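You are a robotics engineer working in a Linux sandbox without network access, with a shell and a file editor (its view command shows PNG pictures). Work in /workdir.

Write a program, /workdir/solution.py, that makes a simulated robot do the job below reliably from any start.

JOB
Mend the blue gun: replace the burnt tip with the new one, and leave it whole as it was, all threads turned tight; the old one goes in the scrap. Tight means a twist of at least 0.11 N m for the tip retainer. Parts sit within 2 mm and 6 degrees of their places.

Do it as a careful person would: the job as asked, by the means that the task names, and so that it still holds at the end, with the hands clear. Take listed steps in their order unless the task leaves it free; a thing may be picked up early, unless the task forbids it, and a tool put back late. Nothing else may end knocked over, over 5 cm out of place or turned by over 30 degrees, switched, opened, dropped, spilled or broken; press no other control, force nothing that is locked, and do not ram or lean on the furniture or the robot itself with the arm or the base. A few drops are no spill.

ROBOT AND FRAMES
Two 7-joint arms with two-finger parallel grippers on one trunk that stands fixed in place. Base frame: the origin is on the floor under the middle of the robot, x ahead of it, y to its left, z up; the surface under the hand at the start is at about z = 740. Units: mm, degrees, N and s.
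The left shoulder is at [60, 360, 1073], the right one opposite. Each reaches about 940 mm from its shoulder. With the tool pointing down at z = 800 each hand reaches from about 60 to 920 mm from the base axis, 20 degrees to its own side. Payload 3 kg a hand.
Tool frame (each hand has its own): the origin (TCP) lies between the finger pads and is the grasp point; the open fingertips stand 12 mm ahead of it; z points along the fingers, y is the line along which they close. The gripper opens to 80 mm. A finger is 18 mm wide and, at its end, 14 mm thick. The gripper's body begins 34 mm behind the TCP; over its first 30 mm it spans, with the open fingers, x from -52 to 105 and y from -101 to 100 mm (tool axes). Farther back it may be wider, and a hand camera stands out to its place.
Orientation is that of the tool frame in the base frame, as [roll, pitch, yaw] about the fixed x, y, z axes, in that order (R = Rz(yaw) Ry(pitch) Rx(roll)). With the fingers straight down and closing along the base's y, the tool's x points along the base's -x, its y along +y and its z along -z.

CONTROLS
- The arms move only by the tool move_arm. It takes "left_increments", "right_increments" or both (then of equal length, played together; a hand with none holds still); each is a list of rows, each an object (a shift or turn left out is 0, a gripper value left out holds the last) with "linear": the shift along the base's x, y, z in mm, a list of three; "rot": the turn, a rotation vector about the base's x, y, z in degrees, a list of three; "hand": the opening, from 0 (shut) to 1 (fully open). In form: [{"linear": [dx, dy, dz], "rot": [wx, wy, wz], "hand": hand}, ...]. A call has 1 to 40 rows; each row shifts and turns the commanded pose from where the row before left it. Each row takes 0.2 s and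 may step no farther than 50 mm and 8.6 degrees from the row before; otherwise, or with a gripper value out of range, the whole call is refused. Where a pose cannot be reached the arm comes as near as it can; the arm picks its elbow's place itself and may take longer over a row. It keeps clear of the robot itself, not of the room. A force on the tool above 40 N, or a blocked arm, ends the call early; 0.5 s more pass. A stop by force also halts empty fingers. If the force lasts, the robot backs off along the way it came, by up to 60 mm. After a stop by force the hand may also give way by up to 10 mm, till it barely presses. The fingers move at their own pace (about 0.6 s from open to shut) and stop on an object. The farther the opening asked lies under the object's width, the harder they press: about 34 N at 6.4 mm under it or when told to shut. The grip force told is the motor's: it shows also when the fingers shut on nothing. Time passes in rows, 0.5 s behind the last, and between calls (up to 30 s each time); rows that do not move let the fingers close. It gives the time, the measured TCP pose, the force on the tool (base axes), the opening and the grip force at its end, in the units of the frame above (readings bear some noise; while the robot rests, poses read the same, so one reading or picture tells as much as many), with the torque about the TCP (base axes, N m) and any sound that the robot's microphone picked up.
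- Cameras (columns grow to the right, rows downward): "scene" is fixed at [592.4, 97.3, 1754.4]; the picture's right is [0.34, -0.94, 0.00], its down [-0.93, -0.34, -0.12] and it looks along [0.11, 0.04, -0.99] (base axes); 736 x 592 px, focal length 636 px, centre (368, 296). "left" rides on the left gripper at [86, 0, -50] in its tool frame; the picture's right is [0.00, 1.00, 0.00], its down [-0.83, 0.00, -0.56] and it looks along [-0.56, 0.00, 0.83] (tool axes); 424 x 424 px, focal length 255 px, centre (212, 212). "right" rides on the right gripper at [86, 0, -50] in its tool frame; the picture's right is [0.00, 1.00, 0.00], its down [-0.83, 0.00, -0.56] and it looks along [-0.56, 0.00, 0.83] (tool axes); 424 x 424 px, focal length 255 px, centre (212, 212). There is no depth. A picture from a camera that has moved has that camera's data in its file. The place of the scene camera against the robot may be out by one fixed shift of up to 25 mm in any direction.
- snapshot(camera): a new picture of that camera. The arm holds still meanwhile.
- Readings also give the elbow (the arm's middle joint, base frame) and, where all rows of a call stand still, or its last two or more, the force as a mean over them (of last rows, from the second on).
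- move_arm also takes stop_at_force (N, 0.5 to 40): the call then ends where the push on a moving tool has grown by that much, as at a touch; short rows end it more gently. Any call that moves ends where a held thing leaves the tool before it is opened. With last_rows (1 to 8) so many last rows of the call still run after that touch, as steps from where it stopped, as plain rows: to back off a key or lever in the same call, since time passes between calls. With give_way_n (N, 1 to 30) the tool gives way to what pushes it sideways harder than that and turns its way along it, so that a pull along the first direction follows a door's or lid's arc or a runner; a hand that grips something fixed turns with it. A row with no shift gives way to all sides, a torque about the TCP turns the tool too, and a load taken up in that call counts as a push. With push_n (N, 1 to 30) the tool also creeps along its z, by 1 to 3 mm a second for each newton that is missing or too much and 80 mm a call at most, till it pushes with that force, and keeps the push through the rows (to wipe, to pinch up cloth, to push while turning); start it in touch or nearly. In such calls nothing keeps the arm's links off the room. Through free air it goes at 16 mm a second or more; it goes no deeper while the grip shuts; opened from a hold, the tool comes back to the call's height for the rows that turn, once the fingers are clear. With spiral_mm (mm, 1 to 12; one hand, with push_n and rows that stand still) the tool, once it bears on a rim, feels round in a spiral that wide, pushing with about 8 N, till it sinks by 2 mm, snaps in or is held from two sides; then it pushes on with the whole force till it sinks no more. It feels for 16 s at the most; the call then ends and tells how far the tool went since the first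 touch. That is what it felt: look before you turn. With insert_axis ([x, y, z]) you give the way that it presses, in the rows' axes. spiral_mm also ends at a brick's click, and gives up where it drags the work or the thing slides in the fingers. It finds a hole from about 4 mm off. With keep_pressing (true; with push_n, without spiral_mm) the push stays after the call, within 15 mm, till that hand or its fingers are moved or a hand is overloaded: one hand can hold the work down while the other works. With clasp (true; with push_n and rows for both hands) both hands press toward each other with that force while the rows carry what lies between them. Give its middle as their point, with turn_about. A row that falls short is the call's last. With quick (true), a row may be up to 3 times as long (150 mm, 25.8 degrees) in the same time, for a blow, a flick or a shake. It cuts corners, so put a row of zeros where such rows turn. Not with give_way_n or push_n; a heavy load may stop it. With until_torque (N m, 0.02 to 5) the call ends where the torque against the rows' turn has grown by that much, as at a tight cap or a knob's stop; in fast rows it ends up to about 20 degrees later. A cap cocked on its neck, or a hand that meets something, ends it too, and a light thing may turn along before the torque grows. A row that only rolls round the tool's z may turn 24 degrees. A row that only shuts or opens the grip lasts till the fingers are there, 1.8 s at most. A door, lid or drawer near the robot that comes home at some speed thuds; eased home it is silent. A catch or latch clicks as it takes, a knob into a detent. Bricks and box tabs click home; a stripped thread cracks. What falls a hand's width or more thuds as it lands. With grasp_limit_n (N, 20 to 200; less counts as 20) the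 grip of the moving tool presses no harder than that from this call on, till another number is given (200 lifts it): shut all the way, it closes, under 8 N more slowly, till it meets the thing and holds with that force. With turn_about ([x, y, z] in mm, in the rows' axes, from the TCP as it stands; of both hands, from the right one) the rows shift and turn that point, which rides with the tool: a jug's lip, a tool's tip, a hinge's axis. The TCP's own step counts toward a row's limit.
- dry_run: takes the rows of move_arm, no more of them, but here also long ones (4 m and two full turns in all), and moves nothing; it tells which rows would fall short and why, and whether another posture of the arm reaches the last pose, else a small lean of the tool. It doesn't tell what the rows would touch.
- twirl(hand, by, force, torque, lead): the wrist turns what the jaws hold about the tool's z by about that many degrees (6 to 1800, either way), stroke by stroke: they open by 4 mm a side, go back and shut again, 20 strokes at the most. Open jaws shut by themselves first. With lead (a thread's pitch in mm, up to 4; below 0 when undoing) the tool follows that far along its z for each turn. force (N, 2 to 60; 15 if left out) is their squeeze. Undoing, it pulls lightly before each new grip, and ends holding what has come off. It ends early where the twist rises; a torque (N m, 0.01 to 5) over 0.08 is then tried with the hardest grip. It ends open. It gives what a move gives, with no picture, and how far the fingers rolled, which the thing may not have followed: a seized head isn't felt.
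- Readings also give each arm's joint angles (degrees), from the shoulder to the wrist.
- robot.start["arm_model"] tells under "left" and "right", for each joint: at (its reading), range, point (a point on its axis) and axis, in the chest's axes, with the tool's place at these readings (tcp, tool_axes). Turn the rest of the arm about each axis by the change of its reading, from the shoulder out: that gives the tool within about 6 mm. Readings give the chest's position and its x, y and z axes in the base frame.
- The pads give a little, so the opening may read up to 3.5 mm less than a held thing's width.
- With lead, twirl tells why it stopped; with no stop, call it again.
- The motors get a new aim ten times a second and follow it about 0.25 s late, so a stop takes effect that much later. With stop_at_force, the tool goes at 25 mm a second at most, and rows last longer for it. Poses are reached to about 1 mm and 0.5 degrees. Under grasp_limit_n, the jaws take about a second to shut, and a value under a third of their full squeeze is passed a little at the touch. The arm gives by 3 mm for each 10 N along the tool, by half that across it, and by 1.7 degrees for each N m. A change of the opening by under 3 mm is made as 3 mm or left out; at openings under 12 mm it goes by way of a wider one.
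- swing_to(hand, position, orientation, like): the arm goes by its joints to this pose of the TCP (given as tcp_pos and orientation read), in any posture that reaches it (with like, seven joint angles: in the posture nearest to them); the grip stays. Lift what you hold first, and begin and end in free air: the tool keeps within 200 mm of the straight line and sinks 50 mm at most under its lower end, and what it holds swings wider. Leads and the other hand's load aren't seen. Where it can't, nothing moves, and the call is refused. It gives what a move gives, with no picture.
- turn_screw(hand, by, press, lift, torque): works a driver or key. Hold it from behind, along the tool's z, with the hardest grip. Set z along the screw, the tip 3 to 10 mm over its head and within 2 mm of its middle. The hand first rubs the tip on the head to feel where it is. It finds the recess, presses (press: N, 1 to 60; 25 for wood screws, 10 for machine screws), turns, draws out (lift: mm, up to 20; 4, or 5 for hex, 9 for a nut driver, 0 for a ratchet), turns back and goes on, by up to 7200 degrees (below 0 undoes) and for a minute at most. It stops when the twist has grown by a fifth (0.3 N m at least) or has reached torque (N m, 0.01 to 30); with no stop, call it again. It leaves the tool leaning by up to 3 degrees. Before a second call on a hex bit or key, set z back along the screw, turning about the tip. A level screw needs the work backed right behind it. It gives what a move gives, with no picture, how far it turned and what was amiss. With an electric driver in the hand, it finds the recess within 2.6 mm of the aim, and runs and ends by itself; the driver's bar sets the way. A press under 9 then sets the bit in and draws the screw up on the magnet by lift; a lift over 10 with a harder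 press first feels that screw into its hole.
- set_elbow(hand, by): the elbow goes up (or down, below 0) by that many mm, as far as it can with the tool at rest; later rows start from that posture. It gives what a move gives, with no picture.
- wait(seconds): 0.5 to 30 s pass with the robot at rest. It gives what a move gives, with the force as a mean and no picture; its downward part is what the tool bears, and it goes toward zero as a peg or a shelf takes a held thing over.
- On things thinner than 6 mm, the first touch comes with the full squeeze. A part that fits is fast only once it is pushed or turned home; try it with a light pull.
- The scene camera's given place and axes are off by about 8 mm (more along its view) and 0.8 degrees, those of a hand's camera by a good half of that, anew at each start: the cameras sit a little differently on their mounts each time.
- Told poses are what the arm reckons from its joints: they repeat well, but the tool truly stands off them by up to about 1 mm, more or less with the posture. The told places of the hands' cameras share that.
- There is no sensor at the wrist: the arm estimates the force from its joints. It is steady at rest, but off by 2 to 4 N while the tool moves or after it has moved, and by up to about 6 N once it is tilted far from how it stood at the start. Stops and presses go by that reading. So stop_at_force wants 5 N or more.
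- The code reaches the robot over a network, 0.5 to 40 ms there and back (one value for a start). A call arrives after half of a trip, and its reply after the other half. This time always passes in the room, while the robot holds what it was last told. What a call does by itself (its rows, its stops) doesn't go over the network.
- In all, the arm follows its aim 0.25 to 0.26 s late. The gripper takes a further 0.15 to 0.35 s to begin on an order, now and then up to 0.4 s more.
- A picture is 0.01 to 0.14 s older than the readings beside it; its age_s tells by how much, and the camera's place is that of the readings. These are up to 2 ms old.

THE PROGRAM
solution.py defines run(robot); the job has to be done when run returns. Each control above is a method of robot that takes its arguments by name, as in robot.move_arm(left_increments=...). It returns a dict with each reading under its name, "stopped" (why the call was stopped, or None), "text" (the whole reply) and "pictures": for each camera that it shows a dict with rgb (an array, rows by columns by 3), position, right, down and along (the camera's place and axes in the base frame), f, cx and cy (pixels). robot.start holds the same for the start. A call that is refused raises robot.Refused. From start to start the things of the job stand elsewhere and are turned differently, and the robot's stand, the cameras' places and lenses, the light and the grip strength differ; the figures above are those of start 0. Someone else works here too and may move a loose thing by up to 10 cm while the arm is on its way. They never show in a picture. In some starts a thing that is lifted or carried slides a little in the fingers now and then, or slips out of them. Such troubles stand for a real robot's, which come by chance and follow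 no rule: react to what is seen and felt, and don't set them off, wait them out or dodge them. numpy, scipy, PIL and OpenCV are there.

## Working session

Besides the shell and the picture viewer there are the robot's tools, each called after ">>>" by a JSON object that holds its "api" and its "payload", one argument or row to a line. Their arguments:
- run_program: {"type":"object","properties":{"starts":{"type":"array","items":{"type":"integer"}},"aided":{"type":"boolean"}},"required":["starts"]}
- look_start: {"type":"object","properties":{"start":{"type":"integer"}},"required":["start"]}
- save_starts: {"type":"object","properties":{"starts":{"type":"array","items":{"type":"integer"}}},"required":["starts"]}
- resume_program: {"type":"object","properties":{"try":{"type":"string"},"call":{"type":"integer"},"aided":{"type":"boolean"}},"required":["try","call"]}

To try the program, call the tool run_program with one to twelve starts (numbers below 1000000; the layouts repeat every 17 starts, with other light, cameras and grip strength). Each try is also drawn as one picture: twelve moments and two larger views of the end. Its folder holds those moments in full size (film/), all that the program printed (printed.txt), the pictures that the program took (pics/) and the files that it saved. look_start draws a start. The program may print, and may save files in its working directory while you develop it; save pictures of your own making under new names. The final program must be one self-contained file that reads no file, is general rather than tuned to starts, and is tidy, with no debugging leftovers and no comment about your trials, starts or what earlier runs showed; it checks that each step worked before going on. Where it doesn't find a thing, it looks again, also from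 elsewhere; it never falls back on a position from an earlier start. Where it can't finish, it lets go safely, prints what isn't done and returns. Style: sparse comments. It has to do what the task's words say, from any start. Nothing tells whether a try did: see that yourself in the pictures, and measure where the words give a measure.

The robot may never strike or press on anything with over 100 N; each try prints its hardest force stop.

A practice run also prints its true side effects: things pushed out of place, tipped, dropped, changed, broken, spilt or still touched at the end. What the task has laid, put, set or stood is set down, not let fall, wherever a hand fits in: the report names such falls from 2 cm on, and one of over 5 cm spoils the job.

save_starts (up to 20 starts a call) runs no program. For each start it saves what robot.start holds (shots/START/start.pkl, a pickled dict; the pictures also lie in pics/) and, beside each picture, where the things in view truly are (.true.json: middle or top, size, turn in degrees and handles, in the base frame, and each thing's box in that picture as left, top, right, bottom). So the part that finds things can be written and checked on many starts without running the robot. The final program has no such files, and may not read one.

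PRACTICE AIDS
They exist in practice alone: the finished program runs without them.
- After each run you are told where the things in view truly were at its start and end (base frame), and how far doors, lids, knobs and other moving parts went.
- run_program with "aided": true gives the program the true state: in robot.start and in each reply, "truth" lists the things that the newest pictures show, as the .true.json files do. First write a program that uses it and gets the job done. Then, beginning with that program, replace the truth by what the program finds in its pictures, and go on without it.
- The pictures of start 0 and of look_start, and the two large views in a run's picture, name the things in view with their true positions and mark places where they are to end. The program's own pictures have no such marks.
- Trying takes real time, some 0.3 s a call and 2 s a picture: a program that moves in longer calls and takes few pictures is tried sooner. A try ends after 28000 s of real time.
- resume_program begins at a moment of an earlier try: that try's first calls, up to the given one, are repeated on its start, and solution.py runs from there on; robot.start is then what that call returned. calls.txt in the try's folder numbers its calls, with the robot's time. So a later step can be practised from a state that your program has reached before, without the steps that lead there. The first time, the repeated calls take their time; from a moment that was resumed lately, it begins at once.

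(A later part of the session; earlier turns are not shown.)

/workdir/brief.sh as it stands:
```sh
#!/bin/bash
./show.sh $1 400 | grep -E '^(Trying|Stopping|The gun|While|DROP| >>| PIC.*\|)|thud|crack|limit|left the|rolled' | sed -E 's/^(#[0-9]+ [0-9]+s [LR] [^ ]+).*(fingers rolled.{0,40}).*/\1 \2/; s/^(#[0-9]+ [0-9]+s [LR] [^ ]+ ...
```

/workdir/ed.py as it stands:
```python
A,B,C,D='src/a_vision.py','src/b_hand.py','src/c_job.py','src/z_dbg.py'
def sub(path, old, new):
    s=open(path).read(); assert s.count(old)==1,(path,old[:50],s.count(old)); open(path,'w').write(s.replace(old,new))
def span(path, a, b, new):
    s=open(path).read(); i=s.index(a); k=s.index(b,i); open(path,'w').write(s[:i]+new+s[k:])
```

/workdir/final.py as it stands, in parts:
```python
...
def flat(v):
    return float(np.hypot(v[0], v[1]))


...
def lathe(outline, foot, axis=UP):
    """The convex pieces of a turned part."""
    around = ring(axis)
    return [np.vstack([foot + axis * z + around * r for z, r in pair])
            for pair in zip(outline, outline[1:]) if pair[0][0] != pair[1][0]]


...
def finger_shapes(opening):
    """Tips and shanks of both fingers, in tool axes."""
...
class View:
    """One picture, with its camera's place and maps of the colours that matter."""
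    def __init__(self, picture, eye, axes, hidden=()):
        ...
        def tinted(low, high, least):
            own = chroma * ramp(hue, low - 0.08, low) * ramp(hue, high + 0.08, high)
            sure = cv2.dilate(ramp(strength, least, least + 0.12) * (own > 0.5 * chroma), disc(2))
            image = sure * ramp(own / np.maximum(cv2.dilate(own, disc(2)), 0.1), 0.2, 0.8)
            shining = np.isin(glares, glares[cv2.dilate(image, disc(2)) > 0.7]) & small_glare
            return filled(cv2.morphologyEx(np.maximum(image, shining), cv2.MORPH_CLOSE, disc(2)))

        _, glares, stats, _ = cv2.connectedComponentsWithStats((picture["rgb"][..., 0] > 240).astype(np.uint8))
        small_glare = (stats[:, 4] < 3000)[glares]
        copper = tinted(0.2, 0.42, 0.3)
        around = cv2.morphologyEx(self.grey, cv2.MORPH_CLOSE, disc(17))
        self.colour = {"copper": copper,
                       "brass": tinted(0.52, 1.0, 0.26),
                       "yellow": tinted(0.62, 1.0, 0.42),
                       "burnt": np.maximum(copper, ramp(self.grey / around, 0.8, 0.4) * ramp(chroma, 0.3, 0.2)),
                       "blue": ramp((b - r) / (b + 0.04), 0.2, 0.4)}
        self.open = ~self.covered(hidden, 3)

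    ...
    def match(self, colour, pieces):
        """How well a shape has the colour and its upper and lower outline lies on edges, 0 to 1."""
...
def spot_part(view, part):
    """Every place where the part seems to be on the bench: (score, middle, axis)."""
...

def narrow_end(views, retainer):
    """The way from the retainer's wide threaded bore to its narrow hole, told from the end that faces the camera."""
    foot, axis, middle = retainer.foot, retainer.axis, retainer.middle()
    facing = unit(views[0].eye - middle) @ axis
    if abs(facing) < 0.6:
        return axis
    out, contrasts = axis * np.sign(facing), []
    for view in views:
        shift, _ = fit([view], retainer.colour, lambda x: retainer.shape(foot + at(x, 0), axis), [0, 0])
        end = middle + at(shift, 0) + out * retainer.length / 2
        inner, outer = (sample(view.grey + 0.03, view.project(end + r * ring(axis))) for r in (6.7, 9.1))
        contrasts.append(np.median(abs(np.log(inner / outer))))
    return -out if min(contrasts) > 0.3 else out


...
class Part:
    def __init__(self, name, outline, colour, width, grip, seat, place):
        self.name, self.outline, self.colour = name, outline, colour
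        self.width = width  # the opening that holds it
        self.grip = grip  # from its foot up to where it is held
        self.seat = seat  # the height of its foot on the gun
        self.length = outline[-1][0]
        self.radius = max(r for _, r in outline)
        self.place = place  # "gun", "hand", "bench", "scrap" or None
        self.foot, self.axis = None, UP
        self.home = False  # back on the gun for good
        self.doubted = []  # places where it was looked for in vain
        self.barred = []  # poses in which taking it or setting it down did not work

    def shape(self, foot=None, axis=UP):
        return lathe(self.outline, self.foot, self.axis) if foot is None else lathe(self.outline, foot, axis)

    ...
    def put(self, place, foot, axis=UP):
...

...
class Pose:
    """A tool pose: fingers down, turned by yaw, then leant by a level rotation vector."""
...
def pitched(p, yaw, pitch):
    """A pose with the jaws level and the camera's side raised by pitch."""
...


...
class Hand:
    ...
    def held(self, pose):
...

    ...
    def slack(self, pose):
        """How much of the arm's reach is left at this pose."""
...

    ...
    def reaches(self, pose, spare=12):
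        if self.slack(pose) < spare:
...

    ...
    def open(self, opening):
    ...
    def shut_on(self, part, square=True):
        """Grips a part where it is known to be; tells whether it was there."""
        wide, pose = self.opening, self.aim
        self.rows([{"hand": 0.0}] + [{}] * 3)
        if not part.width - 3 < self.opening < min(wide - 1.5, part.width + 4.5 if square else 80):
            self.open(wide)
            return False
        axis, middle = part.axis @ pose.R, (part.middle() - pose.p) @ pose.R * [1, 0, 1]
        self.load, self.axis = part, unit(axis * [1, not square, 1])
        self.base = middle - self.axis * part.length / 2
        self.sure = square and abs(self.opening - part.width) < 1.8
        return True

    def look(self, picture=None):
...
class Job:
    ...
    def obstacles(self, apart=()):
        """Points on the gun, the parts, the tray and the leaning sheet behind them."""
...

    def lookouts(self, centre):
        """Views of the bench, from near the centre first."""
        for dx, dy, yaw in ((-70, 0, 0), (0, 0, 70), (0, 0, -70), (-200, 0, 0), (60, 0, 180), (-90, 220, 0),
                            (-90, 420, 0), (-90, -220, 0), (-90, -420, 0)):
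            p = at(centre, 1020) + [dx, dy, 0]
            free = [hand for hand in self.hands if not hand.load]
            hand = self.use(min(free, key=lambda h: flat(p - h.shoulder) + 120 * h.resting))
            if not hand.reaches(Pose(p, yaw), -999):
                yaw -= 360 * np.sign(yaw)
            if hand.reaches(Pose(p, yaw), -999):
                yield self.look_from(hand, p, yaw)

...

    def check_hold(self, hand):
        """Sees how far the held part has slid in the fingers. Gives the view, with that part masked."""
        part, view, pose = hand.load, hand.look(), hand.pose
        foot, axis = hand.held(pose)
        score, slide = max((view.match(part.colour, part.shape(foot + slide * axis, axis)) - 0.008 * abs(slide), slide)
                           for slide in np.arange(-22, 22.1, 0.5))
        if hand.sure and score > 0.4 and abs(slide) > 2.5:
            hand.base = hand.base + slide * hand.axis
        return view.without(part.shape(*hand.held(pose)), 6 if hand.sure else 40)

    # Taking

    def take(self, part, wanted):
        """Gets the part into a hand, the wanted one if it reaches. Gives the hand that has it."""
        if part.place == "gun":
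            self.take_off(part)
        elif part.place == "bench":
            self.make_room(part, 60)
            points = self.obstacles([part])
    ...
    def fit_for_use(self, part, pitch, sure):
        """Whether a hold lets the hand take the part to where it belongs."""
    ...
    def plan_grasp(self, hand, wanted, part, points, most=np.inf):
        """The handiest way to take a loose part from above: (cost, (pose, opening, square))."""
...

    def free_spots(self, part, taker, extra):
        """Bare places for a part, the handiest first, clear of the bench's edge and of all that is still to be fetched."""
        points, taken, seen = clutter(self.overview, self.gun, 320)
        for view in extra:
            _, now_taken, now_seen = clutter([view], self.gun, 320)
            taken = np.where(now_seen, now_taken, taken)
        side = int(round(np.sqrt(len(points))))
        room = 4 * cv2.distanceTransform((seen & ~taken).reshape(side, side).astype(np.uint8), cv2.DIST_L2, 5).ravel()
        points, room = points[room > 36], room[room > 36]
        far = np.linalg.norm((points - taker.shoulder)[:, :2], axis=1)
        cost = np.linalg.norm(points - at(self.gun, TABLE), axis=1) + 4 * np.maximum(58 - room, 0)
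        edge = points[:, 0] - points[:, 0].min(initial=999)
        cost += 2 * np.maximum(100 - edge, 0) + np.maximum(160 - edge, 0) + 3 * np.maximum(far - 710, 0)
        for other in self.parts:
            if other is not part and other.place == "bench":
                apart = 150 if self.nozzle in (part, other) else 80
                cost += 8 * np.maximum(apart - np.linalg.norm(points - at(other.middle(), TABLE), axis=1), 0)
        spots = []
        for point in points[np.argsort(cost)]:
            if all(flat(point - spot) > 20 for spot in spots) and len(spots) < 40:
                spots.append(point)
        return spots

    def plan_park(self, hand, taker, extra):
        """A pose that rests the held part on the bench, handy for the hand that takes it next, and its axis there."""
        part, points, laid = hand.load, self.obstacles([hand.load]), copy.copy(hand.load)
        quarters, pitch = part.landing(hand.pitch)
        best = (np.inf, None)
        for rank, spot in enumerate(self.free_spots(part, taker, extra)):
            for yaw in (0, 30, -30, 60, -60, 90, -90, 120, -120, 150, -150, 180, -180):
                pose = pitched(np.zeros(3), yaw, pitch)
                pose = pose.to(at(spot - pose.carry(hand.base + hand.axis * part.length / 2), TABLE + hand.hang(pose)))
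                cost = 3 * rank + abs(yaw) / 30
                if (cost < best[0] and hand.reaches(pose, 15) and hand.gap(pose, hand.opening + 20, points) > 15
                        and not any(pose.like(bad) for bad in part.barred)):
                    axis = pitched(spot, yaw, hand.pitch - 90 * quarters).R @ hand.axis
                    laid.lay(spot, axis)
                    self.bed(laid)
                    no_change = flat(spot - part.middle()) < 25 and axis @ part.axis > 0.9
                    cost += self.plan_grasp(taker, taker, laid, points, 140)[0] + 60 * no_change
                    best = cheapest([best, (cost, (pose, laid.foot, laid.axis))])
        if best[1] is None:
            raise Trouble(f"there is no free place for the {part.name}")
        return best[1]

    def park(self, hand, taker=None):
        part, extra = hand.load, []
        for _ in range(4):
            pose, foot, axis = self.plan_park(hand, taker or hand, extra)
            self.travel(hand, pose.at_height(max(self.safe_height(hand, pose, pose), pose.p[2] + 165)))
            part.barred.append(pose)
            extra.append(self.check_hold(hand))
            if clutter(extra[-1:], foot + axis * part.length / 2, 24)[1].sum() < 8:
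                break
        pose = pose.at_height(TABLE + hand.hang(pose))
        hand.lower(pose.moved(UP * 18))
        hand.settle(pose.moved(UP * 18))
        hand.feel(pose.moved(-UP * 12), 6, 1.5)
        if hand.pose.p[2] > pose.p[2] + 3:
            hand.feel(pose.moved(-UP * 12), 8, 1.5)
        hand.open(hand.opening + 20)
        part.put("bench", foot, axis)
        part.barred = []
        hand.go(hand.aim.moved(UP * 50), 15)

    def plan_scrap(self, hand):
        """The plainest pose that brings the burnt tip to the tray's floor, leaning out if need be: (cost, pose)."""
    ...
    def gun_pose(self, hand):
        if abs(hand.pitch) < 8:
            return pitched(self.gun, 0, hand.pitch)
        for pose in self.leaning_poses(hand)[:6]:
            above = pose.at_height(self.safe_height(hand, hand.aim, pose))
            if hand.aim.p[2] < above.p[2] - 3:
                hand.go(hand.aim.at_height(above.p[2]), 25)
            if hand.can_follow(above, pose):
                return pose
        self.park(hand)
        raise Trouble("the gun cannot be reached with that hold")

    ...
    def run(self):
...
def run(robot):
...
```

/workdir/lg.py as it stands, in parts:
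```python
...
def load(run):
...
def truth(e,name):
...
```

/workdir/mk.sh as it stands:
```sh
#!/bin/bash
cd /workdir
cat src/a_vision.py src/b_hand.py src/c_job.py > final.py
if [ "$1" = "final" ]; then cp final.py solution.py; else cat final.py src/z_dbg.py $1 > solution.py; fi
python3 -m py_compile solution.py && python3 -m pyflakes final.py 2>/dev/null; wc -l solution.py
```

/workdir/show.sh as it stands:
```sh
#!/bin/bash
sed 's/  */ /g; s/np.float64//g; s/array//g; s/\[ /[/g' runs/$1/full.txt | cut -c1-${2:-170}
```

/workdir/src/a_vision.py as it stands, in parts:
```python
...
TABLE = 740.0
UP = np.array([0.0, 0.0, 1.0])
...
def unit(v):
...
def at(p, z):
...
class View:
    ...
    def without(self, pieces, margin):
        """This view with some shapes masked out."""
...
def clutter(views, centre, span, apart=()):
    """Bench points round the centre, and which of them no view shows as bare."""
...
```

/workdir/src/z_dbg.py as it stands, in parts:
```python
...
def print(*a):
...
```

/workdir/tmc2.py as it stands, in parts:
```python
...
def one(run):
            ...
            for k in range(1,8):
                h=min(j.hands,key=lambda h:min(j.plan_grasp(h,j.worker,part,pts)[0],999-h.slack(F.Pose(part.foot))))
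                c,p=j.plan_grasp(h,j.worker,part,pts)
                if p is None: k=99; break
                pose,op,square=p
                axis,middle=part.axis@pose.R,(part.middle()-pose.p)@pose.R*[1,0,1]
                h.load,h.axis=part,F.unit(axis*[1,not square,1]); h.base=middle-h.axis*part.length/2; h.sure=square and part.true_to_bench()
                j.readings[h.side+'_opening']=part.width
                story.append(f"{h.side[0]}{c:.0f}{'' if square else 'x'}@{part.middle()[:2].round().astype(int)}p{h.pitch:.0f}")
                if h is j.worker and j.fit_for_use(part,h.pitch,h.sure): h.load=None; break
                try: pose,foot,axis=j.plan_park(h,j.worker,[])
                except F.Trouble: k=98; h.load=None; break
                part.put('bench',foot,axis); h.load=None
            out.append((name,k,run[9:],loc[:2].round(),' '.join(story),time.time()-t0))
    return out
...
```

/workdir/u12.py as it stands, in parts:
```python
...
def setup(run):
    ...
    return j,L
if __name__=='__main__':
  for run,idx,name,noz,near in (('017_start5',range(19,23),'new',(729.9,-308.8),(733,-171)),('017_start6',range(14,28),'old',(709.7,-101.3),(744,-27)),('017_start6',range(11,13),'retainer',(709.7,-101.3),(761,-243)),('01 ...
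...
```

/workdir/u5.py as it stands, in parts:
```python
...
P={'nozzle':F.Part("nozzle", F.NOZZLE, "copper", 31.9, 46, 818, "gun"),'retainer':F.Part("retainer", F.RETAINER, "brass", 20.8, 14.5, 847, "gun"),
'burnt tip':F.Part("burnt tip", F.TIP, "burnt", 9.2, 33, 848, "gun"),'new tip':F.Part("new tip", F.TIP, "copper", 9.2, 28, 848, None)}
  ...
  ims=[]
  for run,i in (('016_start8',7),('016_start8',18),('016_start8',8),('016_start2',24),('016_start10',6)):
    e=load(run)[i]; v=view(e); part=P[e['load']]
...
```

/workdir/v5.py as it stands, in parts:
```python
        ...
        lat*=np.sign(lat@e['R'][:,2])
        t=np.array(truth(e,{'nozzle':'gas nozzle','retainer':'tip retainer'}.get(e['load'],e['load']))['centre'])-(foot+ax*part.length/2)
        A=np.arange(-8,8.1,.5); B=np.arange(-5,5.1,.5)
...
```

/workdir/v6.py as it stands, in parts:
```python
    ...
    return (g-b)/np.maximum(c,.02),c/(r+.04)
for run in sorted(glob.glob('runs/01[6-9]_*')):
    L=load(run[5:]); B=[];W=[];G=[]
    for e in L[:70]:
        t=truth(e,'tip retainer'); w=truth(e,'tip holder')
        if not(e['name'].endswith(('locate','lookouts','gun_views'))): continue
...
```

```bash
cd /workdir && cat > v7.py <<'E'
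from lg import *
from u5 import P
import glob,types,multiprocessing as mp
src=open('final.py').read()
def mod(h):
    m=types.ModuleType('m'); exec(src.replace('tinted(0.52, 1.0, 0.26)',f'tinted({h}, 1.0, 0.26)'),m.__dict__); return m
M={h:mod(h) for h in (0.52,0.64,0.66)}
def vw(m,e):
    carry=lambda q:q@e['R'].T+e['p']; mt=e['mount']
    return m.View(e,carry(mt[0]),e['R']@mt[1],[carry(q) for q in m.finger_shapes(e['w'])])
def one(run):
    out=[]
    for i,e in enumerate(load(run[5:])[:60]):
        t=truth(e,'tip retainer')
        if not t: continue
        c=np.array(t['centre'],float); row=[]
        if c[2]<755 and e['name'].endswith(('locate','lookouts')) and F.flat(c-e['p'])<120:
            for h,m in M.items():
                R=m.Part("retainer", m.RETAINER, "brass", 20.8, 14.5, 847, "gun"); R.foot=c
                f=m.spot_part(vw(m,e),R); g=[s for s,p,a in f if F.flat(p-c)<6]
                row+=[max(g,default=0),len(f)-len(g)]
            out.append(('bench',run,i,row))
        elif c[2]>850 and t['tilt']<4 and (e['name']=='seen_on_gun/gun_views' or e['load']=='retainer') and (truth(e,'gas nozzle') or {'centre':[0,0,0]})['centre'][2]<800:
            for h,m in M.items():
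                v=vw(m,e); row+=[max(v.match('brass',m.lathe(m.RETAINER,c+F.UP*(z-9.25))) for z in (-1,0,1)),0]
            out.append(('high',run,i,row))
    return out
res=sum(mp.Pool(2).map(one,sorted(glob.glob('runs/01[6-9]_*'))),[])
for k in ('bench','high'):
    a=np.array([r[3] for r in res if r[0]==k]); print(k,len(a),'mean',a.mean(0),'miss',(a[:,::2]<.55).sum(0))
    for r in res:
        if r[0]==k and r[3][2]<r[3][0]-.15: print('  worse',r[1],r[2],np.round(r[3],2))
E
time python3 v7.py
```

```text
bench 217 mean [0.86 0.41 0.9  0.43 0.88 0.45] miss [16  0  1]
high 95 mean [0.77 0.   0.73 0.   0.72 0.  ] miss [ 5 37 37]
real	0m59.223s
user	1m53.090s
sys	0m0.871s
```

```bash
cd /workdir && python3 - <<'E'
from ed import *
sub(A,'tinted(0.52, 1.0, 0.26)','tinted(0.64, 1.0, 0.26)')
span(C,'    def check_hold','    # Taking','''    def check_hold(self, hand):
        """Sees how far the held part has slid, along itself or out of the fingers. Gives the view, that part masked."""
        part, view, pose = hand.load, hand.look(), hand.pose
        foot, axis = hand.held(pose)
        slides = [size * way for way in (hand.axis, UP) for size in np.arange(-22, 22.1, 0.5)]
        score, slide = max(((view.match(part.colour, part.shape(foot + pose.R @ slide, axis))
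                             - 0.008 * np.linalg.norm(slide), slide) for slide in slides), key=lambda option: option[0])
        if hand.sure and score > 0.4 and np.linalg.norm(slide) > 2.2:
            hand.base = hand.base + slide
        return view.without(part.shape(*hand.held(pose)), 6 if hand.sure else 40)

''')
E
./mk.sh drop2.py; cat > v8.py <<'E'
from lg import *
from u5 import P
import glob
R=P['retainer']; out={True:[],False:[]}
for run in sorted(glob.glob('runs/01[6-9]_*')):
    L=load(run[5:]); g=np.array(truth(L[4],'gas nozzle')['centre'],float)
    for a,b in zip(L,L[1:]):
        if a['name']==b['name']=='seen_on_gun/gun_views' and abs(a['R'][0,0])<.5:
            n=truth(b,'gas nozzle'); t=truth(b,'tip retainer')
            if n and n['centre'][2]>800: continue
            on=bool(t and t['centre'][2]>850); seat=F.at(g,847-.8)
            V=[view(e).without(F.lathe([(-10,6.5),(10,6.5),(10,5),(44,5)],seat),0) for e in (a,b)]
            s,l=max((np.sqrt(np.prod([v.match('brass',R.shape(seat+F.UP*l)) for v in V])),l) for l in np.arange(-4,30,.5))
            out[on].append((round(s,2),round(l-(t['centre'][2]-856),1) if on else l))
for k in out: print(k,len(out[k]),[(float(a),float(b)) for a,b in sorted(out[k])[::1 if k else -1][:8]], np.std([b for a,b in out[k]]), np.abs([b for a,b in out[k]]).max())
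E
python3 v8.py
```

```text
1591 solution.py
True 26 [(0.6600000262260437, 0.0), (0.6899999976158142, 0.5), (0.699999988079071, -1.0), (0.699999988079071, 0.5), (0.7300000190734863, 0.5), (0.7400000095367432, -1.0), (0.75, 1.0), (0.7599999904632568, 0.0)] 0.5798005166031283 1.5
False 21 [(0.07000000029802322, 8.5), (0.07000000029802322, 7.0), (0.05999999865889549, 6.0), (0.03999999910593033, 4.5), (0.019999999552965164, -4.0), (0.019999999552965164, -4.0), (0.019999999552965164, -4.0), (0.019999999552965164, -4.0)] 5.0880010910023215 12.5
```

```bash
cd /workdir && ./mk.sh && cp -r src src_v5
```

```text
1563 solution.py
```

>>> {"api": "run_program", "payload": {
  "starts": [200,201,202,203,204,205,206,207,208,209,210,211],
  "aided": true
}}

```text
start 200: the program ran to its end; ended at 265 s after 89 calls; force stops 0; side effects: none; picture: runs/020_start200/film.png
truly, at the start (base frame, mm): new tip middle [796.0, -157.0, 761.0], turned -123.0 degrees; gas nozzle middle [730.0, 90.0, 856.0], turned -90.0 degrees; burnt tip middle [730.0, 90.0, 869.0], turned -90.0 degrees; scrap top [837.0, -8.0, 744.0], turned -56.0 degrees; red star knob middle [670.0, -370.0, 753.0], turned -90.0 degrees; copper clamp pad middle [680.0, -280.0, 745.0], turned -90.0 degrees; turned boss middle [680.0, -200.0, 751.0], turned -90.0 degrees; foot plate middle [777.0, -255.0, 763.0], turned -90.0 degrees; plate rest middle [825.0, -255.0, 750.0], turned -90.0 degrees
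truly, at the end (base frame, mm): new tip middle [735.0, -143.0, 761.0], turned 162.0 degrees; tip retainer middle [635.0, 177.0, 749.0], turned -90.0 degrees; gas nozzle middle [670.0, 21.0, 778.0], turned -60.0 degrees; burnt tip middle [823.0, 3.0, 750.0], turned -120.0 degrees; scrap top [837.0, -8.0, 744.0], turned -56.0 degrees; red star knob middle [670.0, -370.0, 753.0], turned -90.0 degrees
Trying again: there is no free place for the new tip.
Trying again: there is no free place for the new tip.
Trying again: there is no free place for the new tip.
Trying again: there is no free place for the new tip.
Trying again: there is no free place for the new tip.
Trying again: there is no free place for the new tip.
Trying again: there is no free place for the new tip.
Trying again: there is no free place for the new tip.
Trying again: there is no free place for the new tip.
Trying again: there is no free place for the new tip.
Trying again: there is no free place for the new tip.
Trying again: there is no free place for the new tip.
Trying again: there is no free place for the new tip.
Trying again: there is no free place for the new tip.
Trying again: there is no free place for the new tip.
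Trying again: there is no free place for the new tip.
Trying again: there is no free place for the new tip.
Trying again: there is no free place for the new tip.
Trying again: there is no free place for the new tip.
Trying again: there is no free place for the new tip.
Trying again: there is no free place for the new tip.
Trying again: there is no free place for the new tip.
Trying again: there is no free place for the new tip.
Trying again: there is no free place for the new tip.
Trying again: there is no free place for the new tip.
Trying again: there is no free place for the new tip.
Trying again: there is no free place for the new tip.
Trying again: there is no free place for the new tip.
Trying again: there is no free place for the new tip.
Trying again: there is no free place for the new tip.
Stopping: the new tip could not be brought to its place. Not done: seat the new tip, screw the retainer tight, click the nozzle on.

start 201: the program ran to its end; ended at 559 s after 238 calls; force stops 0; side effects: none; picture: runs/020_start201/film.png
truly, at the start (base frame, mm): new tip middle [596.0, -179.0, 761.0], turned 55.0 degrees; gas nozzle middle [730.0, -60.0, 856.0], turned -90.0 degrees; scrap top [836.0, -189.0, 744.0], turned -63.0 degrees; turned boss middle [680.0, -350.0, 751.0], turned -90.0 degrees
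truly, at the end (base frame, mm): new tip middle [730.0, -60.0, 869.0], turned 55.0 degrees; gas nozzle middle [730.0, -60.0, 856.0], turned 150.0 degrees; burnt tip middle [841.0, -187.0, 765.0], turned -92.0 degrees; scrap top [836.0, -189.0, 744.0], turned -63.0 degrees; red star knob middle [670.0, -520.0, 753.0], turned -90.0 degrees; copper clamp pad middle [680.0, -430.0, 745.0], turned -90.0 degrees; bronze impeller middle [700.0, 420.0, 749.0], turned -90.0 degrees; turned boss middle [680.0, -350.0, 751.0], turned -90.0 degrees
Trying again: the retainer is not where it was.
Trying again: the retainer is not where it was.
Trying again: the nozzle slipped out of the fingers.
The gun is mended.

start 202: the program ran to its end; ended at 471 s after 176 calls; force stops 0; side effects: none; picture: runs/020_start202/film.png
truly, at the start (base frame, mm): new tip middle [810.0, -205.0, 761.0], turned 141.0 degrees; tip retainer middle [730.0, 40.0, 856.0], turned -90.0 degrees; gas nozzle middle [730.0, 40.0, 856.0], turned -90.0 degrees; burnt tip middle [730.0, 40.0, 869.0], turned -90.0 degrees; scrap top [879.0, -24.0, 744.0], turned -85.0 degrees; turned boss middle [680.0, -250.0, 751.0], turned -90.0 degrees; tip holder middle [625.0, -107.0, 747.0], turned -62.0 degrees; copper clamp pad middle [680.0, -330.0, 745.0], turned -90.0 degrees; foot plate middle [777.0, -305.0, 763.0], turned -90.0 degrees; red star knob middle [670.0, -420.0, 753.0], turned -90.0 degrees
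truly, at the end (base frame, mm): new tip middle [730.0, 40.0, 869.0], turned 96.0 degrees; gas nozzle middle [730.0, 40.0, 856.0], turned -90.0 degrees; burnt tip middle [874.0, -47.0, 750.0], turned -52.0 degrees; scrap top [879.0, -24.0, 744.0], turned -85.0 degrees; red star knob middle [670.0, -420.0, 753.0], turned -90.0 degrees; bronze impeller middle [700.0, 520.0, 749.0], turned -90.0 degrees; copper clamp pad middle [680.0, -330.0, 745.0], turned -90.0 degrees
The gun is mended.

start 203: the program ran to its end; ended at 448 s after 178 calls; force stops 0; side effects: none; picture: runs/020_start203/film.png
truly, at the start (base frame, mm): new tip middle [759.0, -66.0, 761.0], turned 67.0 degrees; gas nozzle middle [730.0, 90.0, 856.0], turned -90.0 degrees; burnt tip middle [730.0, 90.0, 869.0], turned -90.0 degrees; scrap top [830.0, -14.0, 744.0], turned 80.0 degrees; turned boss middle [680.0, -200.0, 751.0], turned -90.0 degrees; copper clamp pad middle [680.0, -280.0, 745.0], turned -90.0 degrees; foot plate middle [777.0, -255.0, 763.0], turned -90.0 degrees; red star knob middle [670.0, -370.0, 753.0], turned -90.0 degrees
truly, at the end (base frame, mm): new tip middle [730.0, 90.0, 869.0], turned 113.0 degrees; gas nozzle middle [730.0, 90.0, 856.0], turned -90.0 degrees; burnt tip middle [846.0, 17.0, 750.0], turned -125.0 degrees; scrap top [830.0, -14.0, 744.0], turned 80.0 degrees; red star knob middle [670.0, -370.0, 753.0], turned -90.0 degrees
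The gun is mended.

start 204: the program ran to its end; ended at 503 s after 197 calls; force stops 0; side effects: none; picture: runs/020_start204/film.png
truly, at the start (base frame, mm): new tip middle [644.0, 131.0, 761.0], turned -109.0 degrees; gas nozzle middle [730.0, 90.0, 856.0], turned -90.0 degrees; scrap top [871.0, -23.0, 744.0], turned -80.0 degrees; turned boss middle [680.0, -200.0, 751.0], turned -90.0 degrees; copper clamp pad middle [680.0, -280.0, 745.0], turned -90.0 degrees; foot plate middle [777.0, -255.0, 763.0], turned -90.0 degrees; red star knob middle [670.0, -370.0, 753.0], turned -90.0 degrees; tip holder middle [710.0, -26.0, 747.0], turned -79.0 degrees; plate rest middle [825.0, -255.0, 750.0], turned -90.0 degrees; top plate middle [873.0, -255.0, 763.0], turned -90.0 degrees; scrap tray middle [871.0, -23.0, 754.0], turned -80.0 degrees
truly, at the end (base frame, mm): new tip middle [730.0, 90.0, 869.0], turned -109.0 degrees; gas nozzle middle [730.0, 90.0, 856.0], turned -105.0 degrees; burnt tip middle [862.0, -43.0, 750.0], turned 115.0 degrees; scrap top [870.0, -23.0, 744.0], turned -80.0 degrees; red star knob middle [670.0, -370.0, 753.0], turned -90.0 degrees
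The gun is mended.

start 205: the program ran to its end; ended at 502 s after 198 calls; force stops 0; side effects: none; picture: runs/020_start205/film.png
truly, at the start (base frame, mm): new tip middle [652.0, -103.0, 761.0], turned 128.0 degrees; gas nozzle middle [730.0, 90.0, 856.0], turned -90.0 degrees; burnt tip middle [730.0, 90.0, 869.0], turned -90.0 degrees; scrap top [875.0, -53.0, 744.0], turned -110.0 degrees; red star knob middle [670.0, -370.0, 753.0], turned -90.0 degrees; turned boss middle [680.0, -200.0, 751.0], turned -90.0 degrees; copper clamp pad middle [680.0, -280.0, 745.0], turned -90.0 degrees; foot plate middle [777.0, -255.0, 763.0], turned -90.0 degrees
truly, at the end (base frame, mm): new tip middle [730.0, 90.0, 869.0], turned 127.0 degrees; gas nozzle middle [730.0, 90.0, 856.0], turned -90.0 degrees; burnt tip middle [866.0, -56.0, 750.0], turned -71.0 degrees; scrap top [875.0, -53.0, 744.0], turned -110.0 degrees; red star knob middle [670.0, -370.0, 753.0], turned -90.0 degrees
The gun is mended.

start 206: the program ran to its end; ended at 463 s after 178 calls; force stops 0; side effects: none; picture: runs/020_start206/film.png
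truly, at the start (base frame, mm): new tip middle [643.0, -163.0, 761.0], turned -146.0 degrees; tip retainer middle [780.0, -60.0, 856.0], turned -90.0 degrees; gas nozzle middle [780.0, -60.0, 856.0], turned -90.0 degrees; burnt tip middle [780.0, -60.0, 869.0], turned -90.0 degrees; scrap top [882.0, -156.0, 744.0], turned -107.0 degrees
truly, at the end (base frame, mm): new tip middle [780.0, -60.0, 869.0], turned -147.0 degrees; tip retainer middle [780.0, -60.0, 856.0], turned 79.0 degrees; gas nozzle middle [780.0, -60.0, 856.0], turned -90.0 degrees; burnt tip middle [864.0, -161.0, 750.0], turned -77.0 degrees; scrap top [882.0, -156.0, 744.0], turned -107.0 degrees; red star knob middle [720.0, -520.0, 753.0], turned -90.0 degrees; copper clamp pad middle [730.0, -430.0, 745.0], turned -90.0 degrees
The gun is mended.

start 207: the program ran to its end; ended at 467 s after 183 calls; force stops 0; side effects: none; picture: runs/020_start207/film.png
truly, at the start (base frame, mm): new tip middle [640.0, 70.0, 761.0], turned -18.0 degrees; gas nozzle middle [730.0, -10.0, 856.0], turned -90.0 degrees; burnt tip middle [730.0, -10.0, 869.0], turned -90.0 degrees; scrap top [833.0, -112.0, 744.0], turned -102.0 degrees; turned boss middle [680.0, -300.0, 751.0], turned -90.0 degrees; tip holder middle [652.0, -111.0, 747.0], turned -94.0 degrees; copper clamp pad middle [680.0, -380.0, 745.0], turned -90.0 degrees; foot plate middle [777.0, -355.0, 763.0], turned -90.0 degrees; red star knob middle [670.0, -470.0, 753.0], turned -90.0 degrees; scrap tray middle [833.0, -112.0, 754.0], turned -102.0 degrees; plate rest middle [825.0, -355.0, 750.0], turned -90.0 degrees; top plate middle [873.0, -355.0, 763.0], turned -90.0 degrees
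truly, at the end (base frame, mm): new tip middle [730.0, -10.0, 869.0], turned -18.0 degrees; gas nozzle middle [730.0, -10.0, 856.0], turned 15.0 degrees; burnt tip middle [821.0, -128.0, 750.0], turned -62.0 degrees; scrap top [833.0, -112.0, 744.0], turned -102.0 degrees; red star knob middle [670.0, -470.0, 753.0], turned -90.0 degrees; bronze impeller middle [700.0, 470.0, 749.0], turned -90.0 degrees; copper clamp pad middle [680.0, -380.0, 745.0], turned -90.0 degrees; turned boss middle [680.0, -300.0, 751.0], turned -90.0 degrees
The gun is mended.

start 208: the program ran to its end; ended at 444 s after 174 calls; force stops 0; side effects: none; picture: runs/020_start208/film.png
truly, at the start (base frame, mm): new tip middle [715.0, 11.0, 761.0], turned -28.0 degrees; tip retainer middle [730.0, 90.0, 856.0], turned -90.0 degrees; gas nozzle middle [730.0, 90.0, 856.0], turned -90.0 degrees; burnt tip middle [730.0, 90.0, 869.0], turned -90.0 degrees; scrap top [823.0, 11.0, 744.0], turned -99.0 degrees; turned boss middle [680.0, -200.0, 751.0], turned -90.0 degrees; foot plate middle [777.0, -255.0, 763.0], turned -90.0 degrees; copper clamp pad middle [680.0, -280.0, 745.0], turned -90.0 degrees; red star knob middle [670.0, -370.0, 753.0], turned -90.0 degrees; plate rest middle [825.0, -255.0, 750.0], turned -90.0 degrees
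truly, at the end (base frame, mm): new tip middle [730.0, 90.0, 869.0], turned -73.0 degrees; tip retainer middle [730.0, 90.0, 856.0], turned -92.0 degrees; gas nozzle middle [730.0, 90.0, 856.0], turned -90.0 degrees; burnt tip middle [834.0, 40.0, 750.0], turned -140.0 degrees; scrap top [822.0, 11.0, 744.0], turned -99.0 degrees; red star knob middle [670.0, -370.0, 753.0], turned -90.0 degrees; bronze impeller middle [700.0, 570.0, 749.0], turned -90.0 degrees
The gun is mended.

start 209: the program ran to its end; ended at 473 s after 177 calls; force stops 0; side effects: none; picture: runs/020_start209/film.png
truly, at the start (base frame, mm): new tip middle [683.0, -113.0, 761.0], turned 113.0 degrees; tip retainer middle [730.0, -210.0, 856.0], turned -90.0 degrees; gas nozzle middle [730.0, -210.0, 856.0], turned -90.0 degrees; burnt tip middle [730.0, -210.0, 869.0], turned -90.0 degrees; scrap top [841.0, -228.0, 744.0], turned -61.0 degrees; turned boss middle [680.0, -500.0, 751.0], turned -90.0 degrees; tip holder middle [709.0, -393.0, 747.0], turned -74.0 degrees
truly, at the end (base frame, mm): new tip middle [730.0, -210.0, 869.0], turned 112.0 degrees; tip retainer middle [730.0, -210.0, 856.0], turned 89.0 degrees; gas nozzle middle [730.0, -210.0, 856.0], turned 15.0 degrees; burnt tip middle [849.0, -227.0, 765.0], turned 84.0 degrees; scrap top [841.0, -228.0, 744.0], turned -61.0 degrees; turned boss middle [680.0, -500.0, 751.0], turned -90.0 degrees; copper clamp pad middle [680.0, -580.0, 745.0], turned -90.0 degrees; red star knob middle [670.0, -670.0, 753.0], turned -90.0 degrees; tip holder middle [709.0, -393.0, 747.0], turned -74.0 degrees
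The gun is mended.

start 210: the program ran to its end; ended at 461 s after 177 calls; force stops 0; side effects: none; picture: runs/020_start210/film.png
truly, at the start (base frame, mm): new tip middle [620.0, 32.0, 761.0], turned -161.0 degrees; gas nozzle middle [730.0, -10.0, 856.0], turned -90.0 degrees; burnt tip middle [730.0, -10.0, 869.0], turned -90.0 degrees; scrap top [869.0, -151.0, 744.0], turned -101.0 degrees; tip holder middle [633.0, -158.0, 747.0], turned -75.0 degrees; turned boss middle [680.0, -300.0, 751.0], turned -90.0 degrees; copper clamp pad middle [680.0, -380.0, 745.0], turned -90.0 degrees; red star knob middle [670.0, -470.0, 753.0], turned -90.0 degrees
truly, at the end (base frame, mm): new tip middle [730.0, -10.0, 869.0], turned -162.0 degrees; tip retainer middle [730.0, -10.0, 856.0], turned 0.0 degrees; gas nozzle middle [730.0, -10.0, 856.0], turned -75.0 degrees; burnt tip middle [859.0, -172.0, 750.0], turned 108.0 degrees; scrap top [869.0, -151.0, 744.0], turned -101.0 degrees; red star knob middle [670.0, -470.0, 753.0], turned -90.0 degrees; bronze impeller middle [700.0, 470.0, 749.0], turned -90.0 degrees; copper clamp pad middle [680.0, -380.0, 745.0], turned -90.0 degrees
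The gun is mended.

start 211: the program ran to its end; ended at 507 s after 202 calls; force stops 0; side effects: none; picture: runs/020_start211/film.png
truly, at the start (base frame, mm): new tip middle [664.0, -6.0, 761.0], turned -158.0 degrees; gas nozzle middle [730.0, 90.0, 856.0], turned -90.0 degrees; scrap top [861.0, -109.0, 744.0], turned -104.0 degrees; turned boss middle [680.0, -200.0, 751.0], turned -90.0 degrees; copper clamp pad middle [680.0, -280.0, 745.0], turned -90.0 degrees; foot plate middle [777.0, -255.0, 763.0], turned -90.0 degrees; red star knob middle [670.0, -370.0, 753.0], turned -90.0 degrees; plate rest middle [825.0, -255.0, 750.0], turned -90.0 degrees; top plate middle [873.0, -255.0, 763.0], turned -90.0 degrees; scrap tray middle [861.0, -109.0, 754.0], turned -104.0 degrees; bronze impeller middle [700.0, 570.0, 749.0], turned -90.0 degrees
truly, at the end (base frame, mm): new tip middle [730.0, 90.0, 869.0], turned -159.0 degrees; gas nozzle middle [730.0, 90.0, 856.0], turned -90.0 degrees; burnt tip middle [840.0, -119.0, 750.0], turned -38.0 degrees; scrap top [861.0, -109.0, 744.0], turned -104.0 degrees; red star knob middle [670.0, -370.0, 753.0], turned -90.0 degrees
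The gun is mended.
```

```bash
cd /workdir && ./brief.sh 020_start200 150 | grep -v "no free place" | cut -c1-140 | tail -22; cat > v9.py <<'E'
from u12 import *
j,L=setup('020_start200'); j.nozzle.put('bench',np.array([670,21,740.])); j.retainer.put('bench',np.array([635,177,740.])); j.old.place='scrap'
h=j.hands[1]; h.load=j.new; j.new.place='hand'; h.base=np.array([0,0,28.]); j.readings['right_opening']=9.2
S=j.free_spots(j.new,j.worker,[]); print([(int(s[0]),int(s[1]),round(h.slack(F.Pose(F.at(s,768))))) for s in S])
E
python3 v9.py
```

```text
 >> survey [733.9 92. 818. ] 91 tray [836.8 -9.9 124.9] tip [795.7 -159. 740. ] left
 >> measure_gun [730.47, 89.31, 818.0] -0.62
 >> plan_park p[670.6 21.4 786.1] yaw 30 lean 0 axis [0. 0. 1.]
 PIC 6 park/check_hold | tip retainer (730, 90, 856) tilt 0 yaw -90 | gas nozzle (670, 22, 947) tilt 0 yaw -60
 >> check_hold base [0.1 -0. 46.1] pitch 0 sure True nozzle at [670.8 22.2 947.1] err [0.8 0.2 0.1] true tilt 0
#32 117s L take_off/unscrew fingers rolled: -810.0 strokes: 6
#33 148s L take_off/unscrew fingers rolled: -360.0 strokes: 3 stopped: it has come
 >> plan_park p[634.5 177.3 754.5] yaw 0 lean 0 axis [0. 0. 1.]
 PIC 7 park/check_hold | tip retainer (635, 177, 918) tilt 0 yaw -90 | gas nozzle (670, 21, 778) tilt 0 yaw -60
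 >> check_hold base [0.1 -0. 14.5] pitch 0 sure True retainer at [634.5 177.2 918.8] err [-0.5 0.2 0.8] true tilt 0
 PIC 8 scrap/check_hold | burnt tip (837, -9, 930) tilt 25 yaw -102
 >> check_hold base [0. 0. 33.1] pitch 0 sure True burnt tip at [837.2 -9.5 929.9] err [0.2 -0.5 -0.1] true tilt 25
 PIC 9 scrap/seen_in_tray | burnt tip (823, 3, 750) tilt 94 yaw -120
 >> seen_in_tray True
 >> locate axis [0.0, 0.0, 1.0] new tip at [797. -156.9 761.5] err [1. 0.1 0.5] true tilt 0
 PIC 12 pick_up/approach | tip retainer (635, 177, 749) tilt 0 yaw -90
 >> approach True
 >> grasp right new tip p[797. -156.9 768. ] yaw 75 pitch 0 open 25 square True
Stopping: the new tip could not be brought to its place. Not done: seat the new tip, screw the retainer tight, click the nozzle on.
 >> plan_park p[734.6 -142.7 767.9] yaw 0 lean 0 axis [0. 0. 1.]
 PIC 13 park/check_hold | new tip (735, -143, 930) tilt 0 yaw 162
 >> check_hold base [0.1 -0. 27.9] pitch 0 sure True new tip at [735.1 -142.9 929.7] err [0.1 0.1 -0.3] true tilt 0
[(654, 298, -86), (658, 318, -103), (662, 338, -121), (670, 378, -156), (698, 410, -198), (638, 258, -46), (666, 358, -138), (642, 278, -63), (678, 398, -176), (658, 262, -62), (726, 410, -216), (638, 314, -87), (834, 190, -148), (686, 362, -154), (694, 382, -174), (642, 334, -105), (830, 262, -188), (834, 138, -119), (838, 210, -163), (646, 354, -122), (834, 242, -179), (818, 206, -145), (838, 170, -140), (650, 374, -140), (658, 402, -167), (622, 274, -47), (818, 174, -126), (830, 290, -206), (814, 246, -166), (626, 294, -64), (810, 94, -76), (618, 254, -29), (806, 306, -198), (818, 122, -97), (838, 118, -112), (654, 242, -45), (854, 194, -167), (850, 258, -201), (622, 330, -89), (854, 226, -185)]
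```

View /workdir/runs/020_start200/film.png

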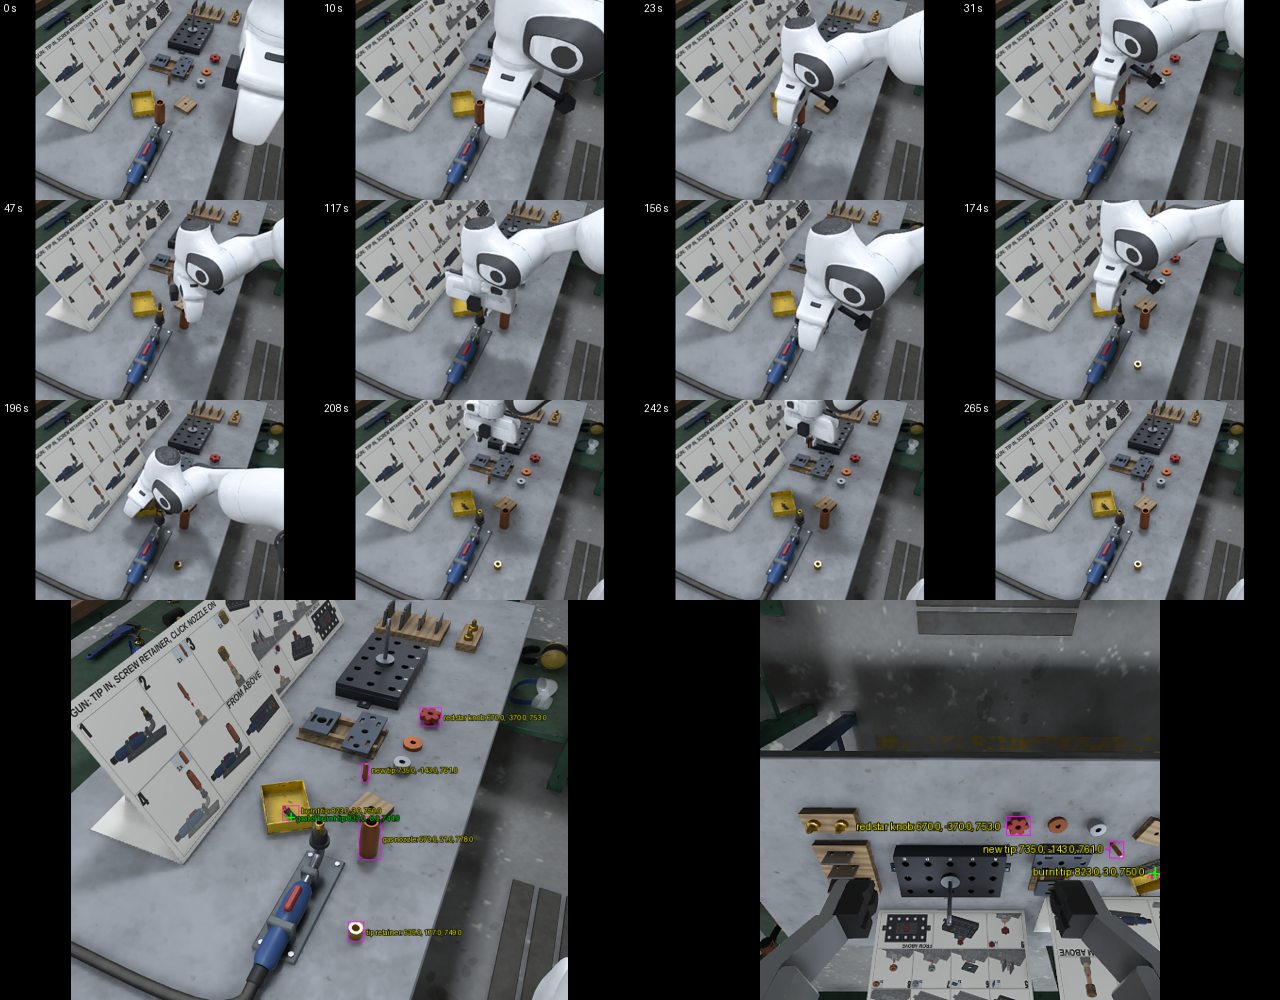

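```bash
cd /workdir && python3 - <<'E'
from ed import *
span(C,'    def free_spots','    def plan_park','''    def free_spots(self, part, hands, extra):
        """Bare places within reach of the hands, the handiest first: clear of the bench's edge and the other parts."""
        points, taken, seen = clutter(self.overview, self.gun, 320)
        for view in extra:
            _, now_taken, now_seen = clutter([view], self.gun, 320)
            taken = np.where(now_seen, now_taken, taken)
        side = int(round(np.sqrt(len(points))))
        room = 4 * cv2.distanceTransform((seen & ~taken).reshape(side, side).astype(np.uint8), cv2.DIST_L2, 5).ravel()
        far = np.max([np.linalg.norm((points - hand.shoulder)[:, :2], axis=1) for hand in hands], 0)
        edge = points[:, 0] - points[room > 36, 0].min(initial=999)
        cost = np.linalg.norm(points - at(self.gun, TABLE), axis=1) + 4 * np.maximum(58 - room, 0)
        cost += 2 * np.maximum(100 - edge, 0) + np.maximum(160 - edge, 0) + 3 * np.maximum(far - 710, 0)
        for other in self.parts:
            if other is not part and other.place == "bench":
                apart = 150 if self.nozzle in (part, other) else 80
                cost += 8 * np.maximum(apart - np.linalg.norm(points - at(other.middle(), TABLE), axis=1), 0)
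        usable = (room > 30) & (far < 785)
        spots = []
        for point in points[usable][np.argsort(cost[usable])]:
            if len(spots) < 40 and all(flat(point - spot) > 20 for spot in spots):
                spots.append(point)
        return spots

''')
sub(C,'self.free_spots(part, taker, extra)','self.free_spots(part, (hand, taker), extra)')
sub(B,'''        self.doubted = []  #''','''        self.spin = 0.0  # how far it has been turned about its axis
        self.doubted = []  #''')
sub(B,'''        self.sure = square and abs''','''        part.spin -= pose.yaw
        self.sure = square and abs''')
sub(C,'''        part.put("bench", foot, axis)
        part.barred = []
''','''        part.put("bench", foot, axis)
        part.barred, part.spin = [], part.spin + pose.yaw
''')
sub(C,'''        if abs(hand.pitch) < 8:
            return pitched(self.gun, 0, hand.pitch)
''','''        if abs(hand.pitch) < 8:
            as_before = pitched(self.gun + UP * 60, (180 - self.nozzle.spin) % 360 - 180, hand.pitch)
            return as_before if hand.load is self.nozzle and hand.reaches(as_before) else pitched(self.gun, 0, hand.pitch)
''')
E
./mk.sh; cat > tnom.py <<'E'
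from u12 import *
import multiprocessing as mp
RUNS=[f'020_start{n}' for n in range(200,212)]+['017_start8','017_start9','016_start10','019_start11','019_start12']
def hold(j,h,part,pose,square=True):
    axis,middle=part.axis@pose.R,(part.middle()-pose.p)@pose.R*[1,0,1]
    h.load,h.axis=part,F.unit(axis*[1,not square,1]); h.base=middle-h.axis*part.length/2; h.sure=square
    j.readings[h.side+'_opening']=part.width; part.place='hand'
def park(j,h,taker):
    part=h.load; pose,foot,axis=j.plan_park(h,taker,[]); part.put('bench',foot,axis); h.load=None
    return f"{part.name[:3]}>{foot[:2].round().astype(int)}"
def take(j,part,wanted):
    pts=j.obstacles([part])
    h=min(j.hands,key=lambda h:min(j.plan_grasp(h,wanted,part,pts)[0]+25*(h is not wanted),999-h.slack(F.Pose(part.foot))))
    c,p=j.plan_grasp(h,wanted,part,pts); hold(j,h,part,p[0],p[2]); return h,f"{h.side[0]}{c:.0f}"
def one(run):
    j,L=setup(run); w=j.worker; out=[f"L{int(run.split('start')[1])%17} {w.side[0]} g{j.gun[:2].astype(int)}"]
    try:
        for part in j.parts[:2]:
            hold(j,w,part,F.Pose(part.foot+F.UP*part.grip)); out.append(park(j,w,w))
        wanted=min(j.hands,key=lambda h:min(j.plan_scrap(h)[0],200)+40*(h is not w))
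        hold(j,w,j.old,F.Pose(j.old.foot+F.UP*j.old.grip))
        if wanted is not w:
            out.append(park(j,w,wanted)); h,s=take(j,j.old,wanted); out.append(s); assert h is wanted
        out.append(f"scrap{j.plan_scrap(wanted)[0]:.0f}"); wanted.load=None; j.old.place='scrap'
        for part in (j.new,j.retainer,j.nozzle):
            for k in range(4):
                h,s=take(j,part,w); out.append(s)
                if h is w and j.fit_for_use(part,h.pitch,h.sure): break
                out.append(park(j,h,w))
            w.load=None; part.put('gun',F.at(j.gun,part.seat))
    except Exception as e: out.append('FAIL '+repr(e))
    return ' '.join(out)
if __name__=='__main__':
    for r in mp.Pool(2).map(one,RUNS): print(r)
E
time python3 tnom.py
```

```text
1566 solution.py
L13 l g[730  90] noz>[670  22] ret>[634 178] scrap15 r45 new>[ 598 -110] l0 l0 l6
L14 r g[730 -60] noz>[ 734 -240] ret>[646   4] scrap3 r0 r0 r5
L15 r g[730  40] noz>[702 -52] ret>[ 730 -200] scrap31 r0 r0 r6
L16 l g[730  90] noz>[642 110] ret>[654 298] scrap14 l15 l0 l5
L0 l g[730  90] noz>[650 298] ret>[654  38] bur>[618 -34] r0 scrap20 l0 l0 l5
L1 l g[730  90] noz>[642  50] ret>[638 202] bur>[574 -86] r0 scrap21 l0 l0 l5
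L2 r g[780 -60] noz>[ 764 -252] ret>[688 -32] scrap12 r0 r0 r5
L3 r g[730 -10] noz>[738 -94] ret>[ 722 -242] scrap6 r0 r0 r6
L4 l g[730  90] noz>[638 142] ret>[658 -46] scrap13 l2 l0 l5
L5 r g[ 730 -210] noz>[ 746 -298] ret>[ 638 -182] scrap6 r23 r0 r6
L6 r g[730 -10] noz>[ 722 -106] ret>[ 722 -258] scrap9 r0 r0 r6
L7 l g[730  90] noz>[638 142] ret>[654 294] bur>[742 -10] r2 scrap11 l0 l0 l5
L8 l g[730  90] noz>[646  58] ret>[638 210] scrap16 l16 l0 l5
L9 r g[730 -10] noz>[ 770 -134] ret>[618  34] scrap17 r0 r0 r5
L10 l g[730  90] noz>[642  98] ret>[658 318] scrap15 r45 new>[754  -2] l1 l0 l5
L11 l g[730 -10] noz>[634  66] ret>[658 226] scrap24 l0 l0 l5
L12 r g[ 730 -110] noz>[ 734 -194] ret>[642 -74] scrap15 r0 r0 r7
real	0m33.737s
user	1m2.932s
sys	0m0.348s
```

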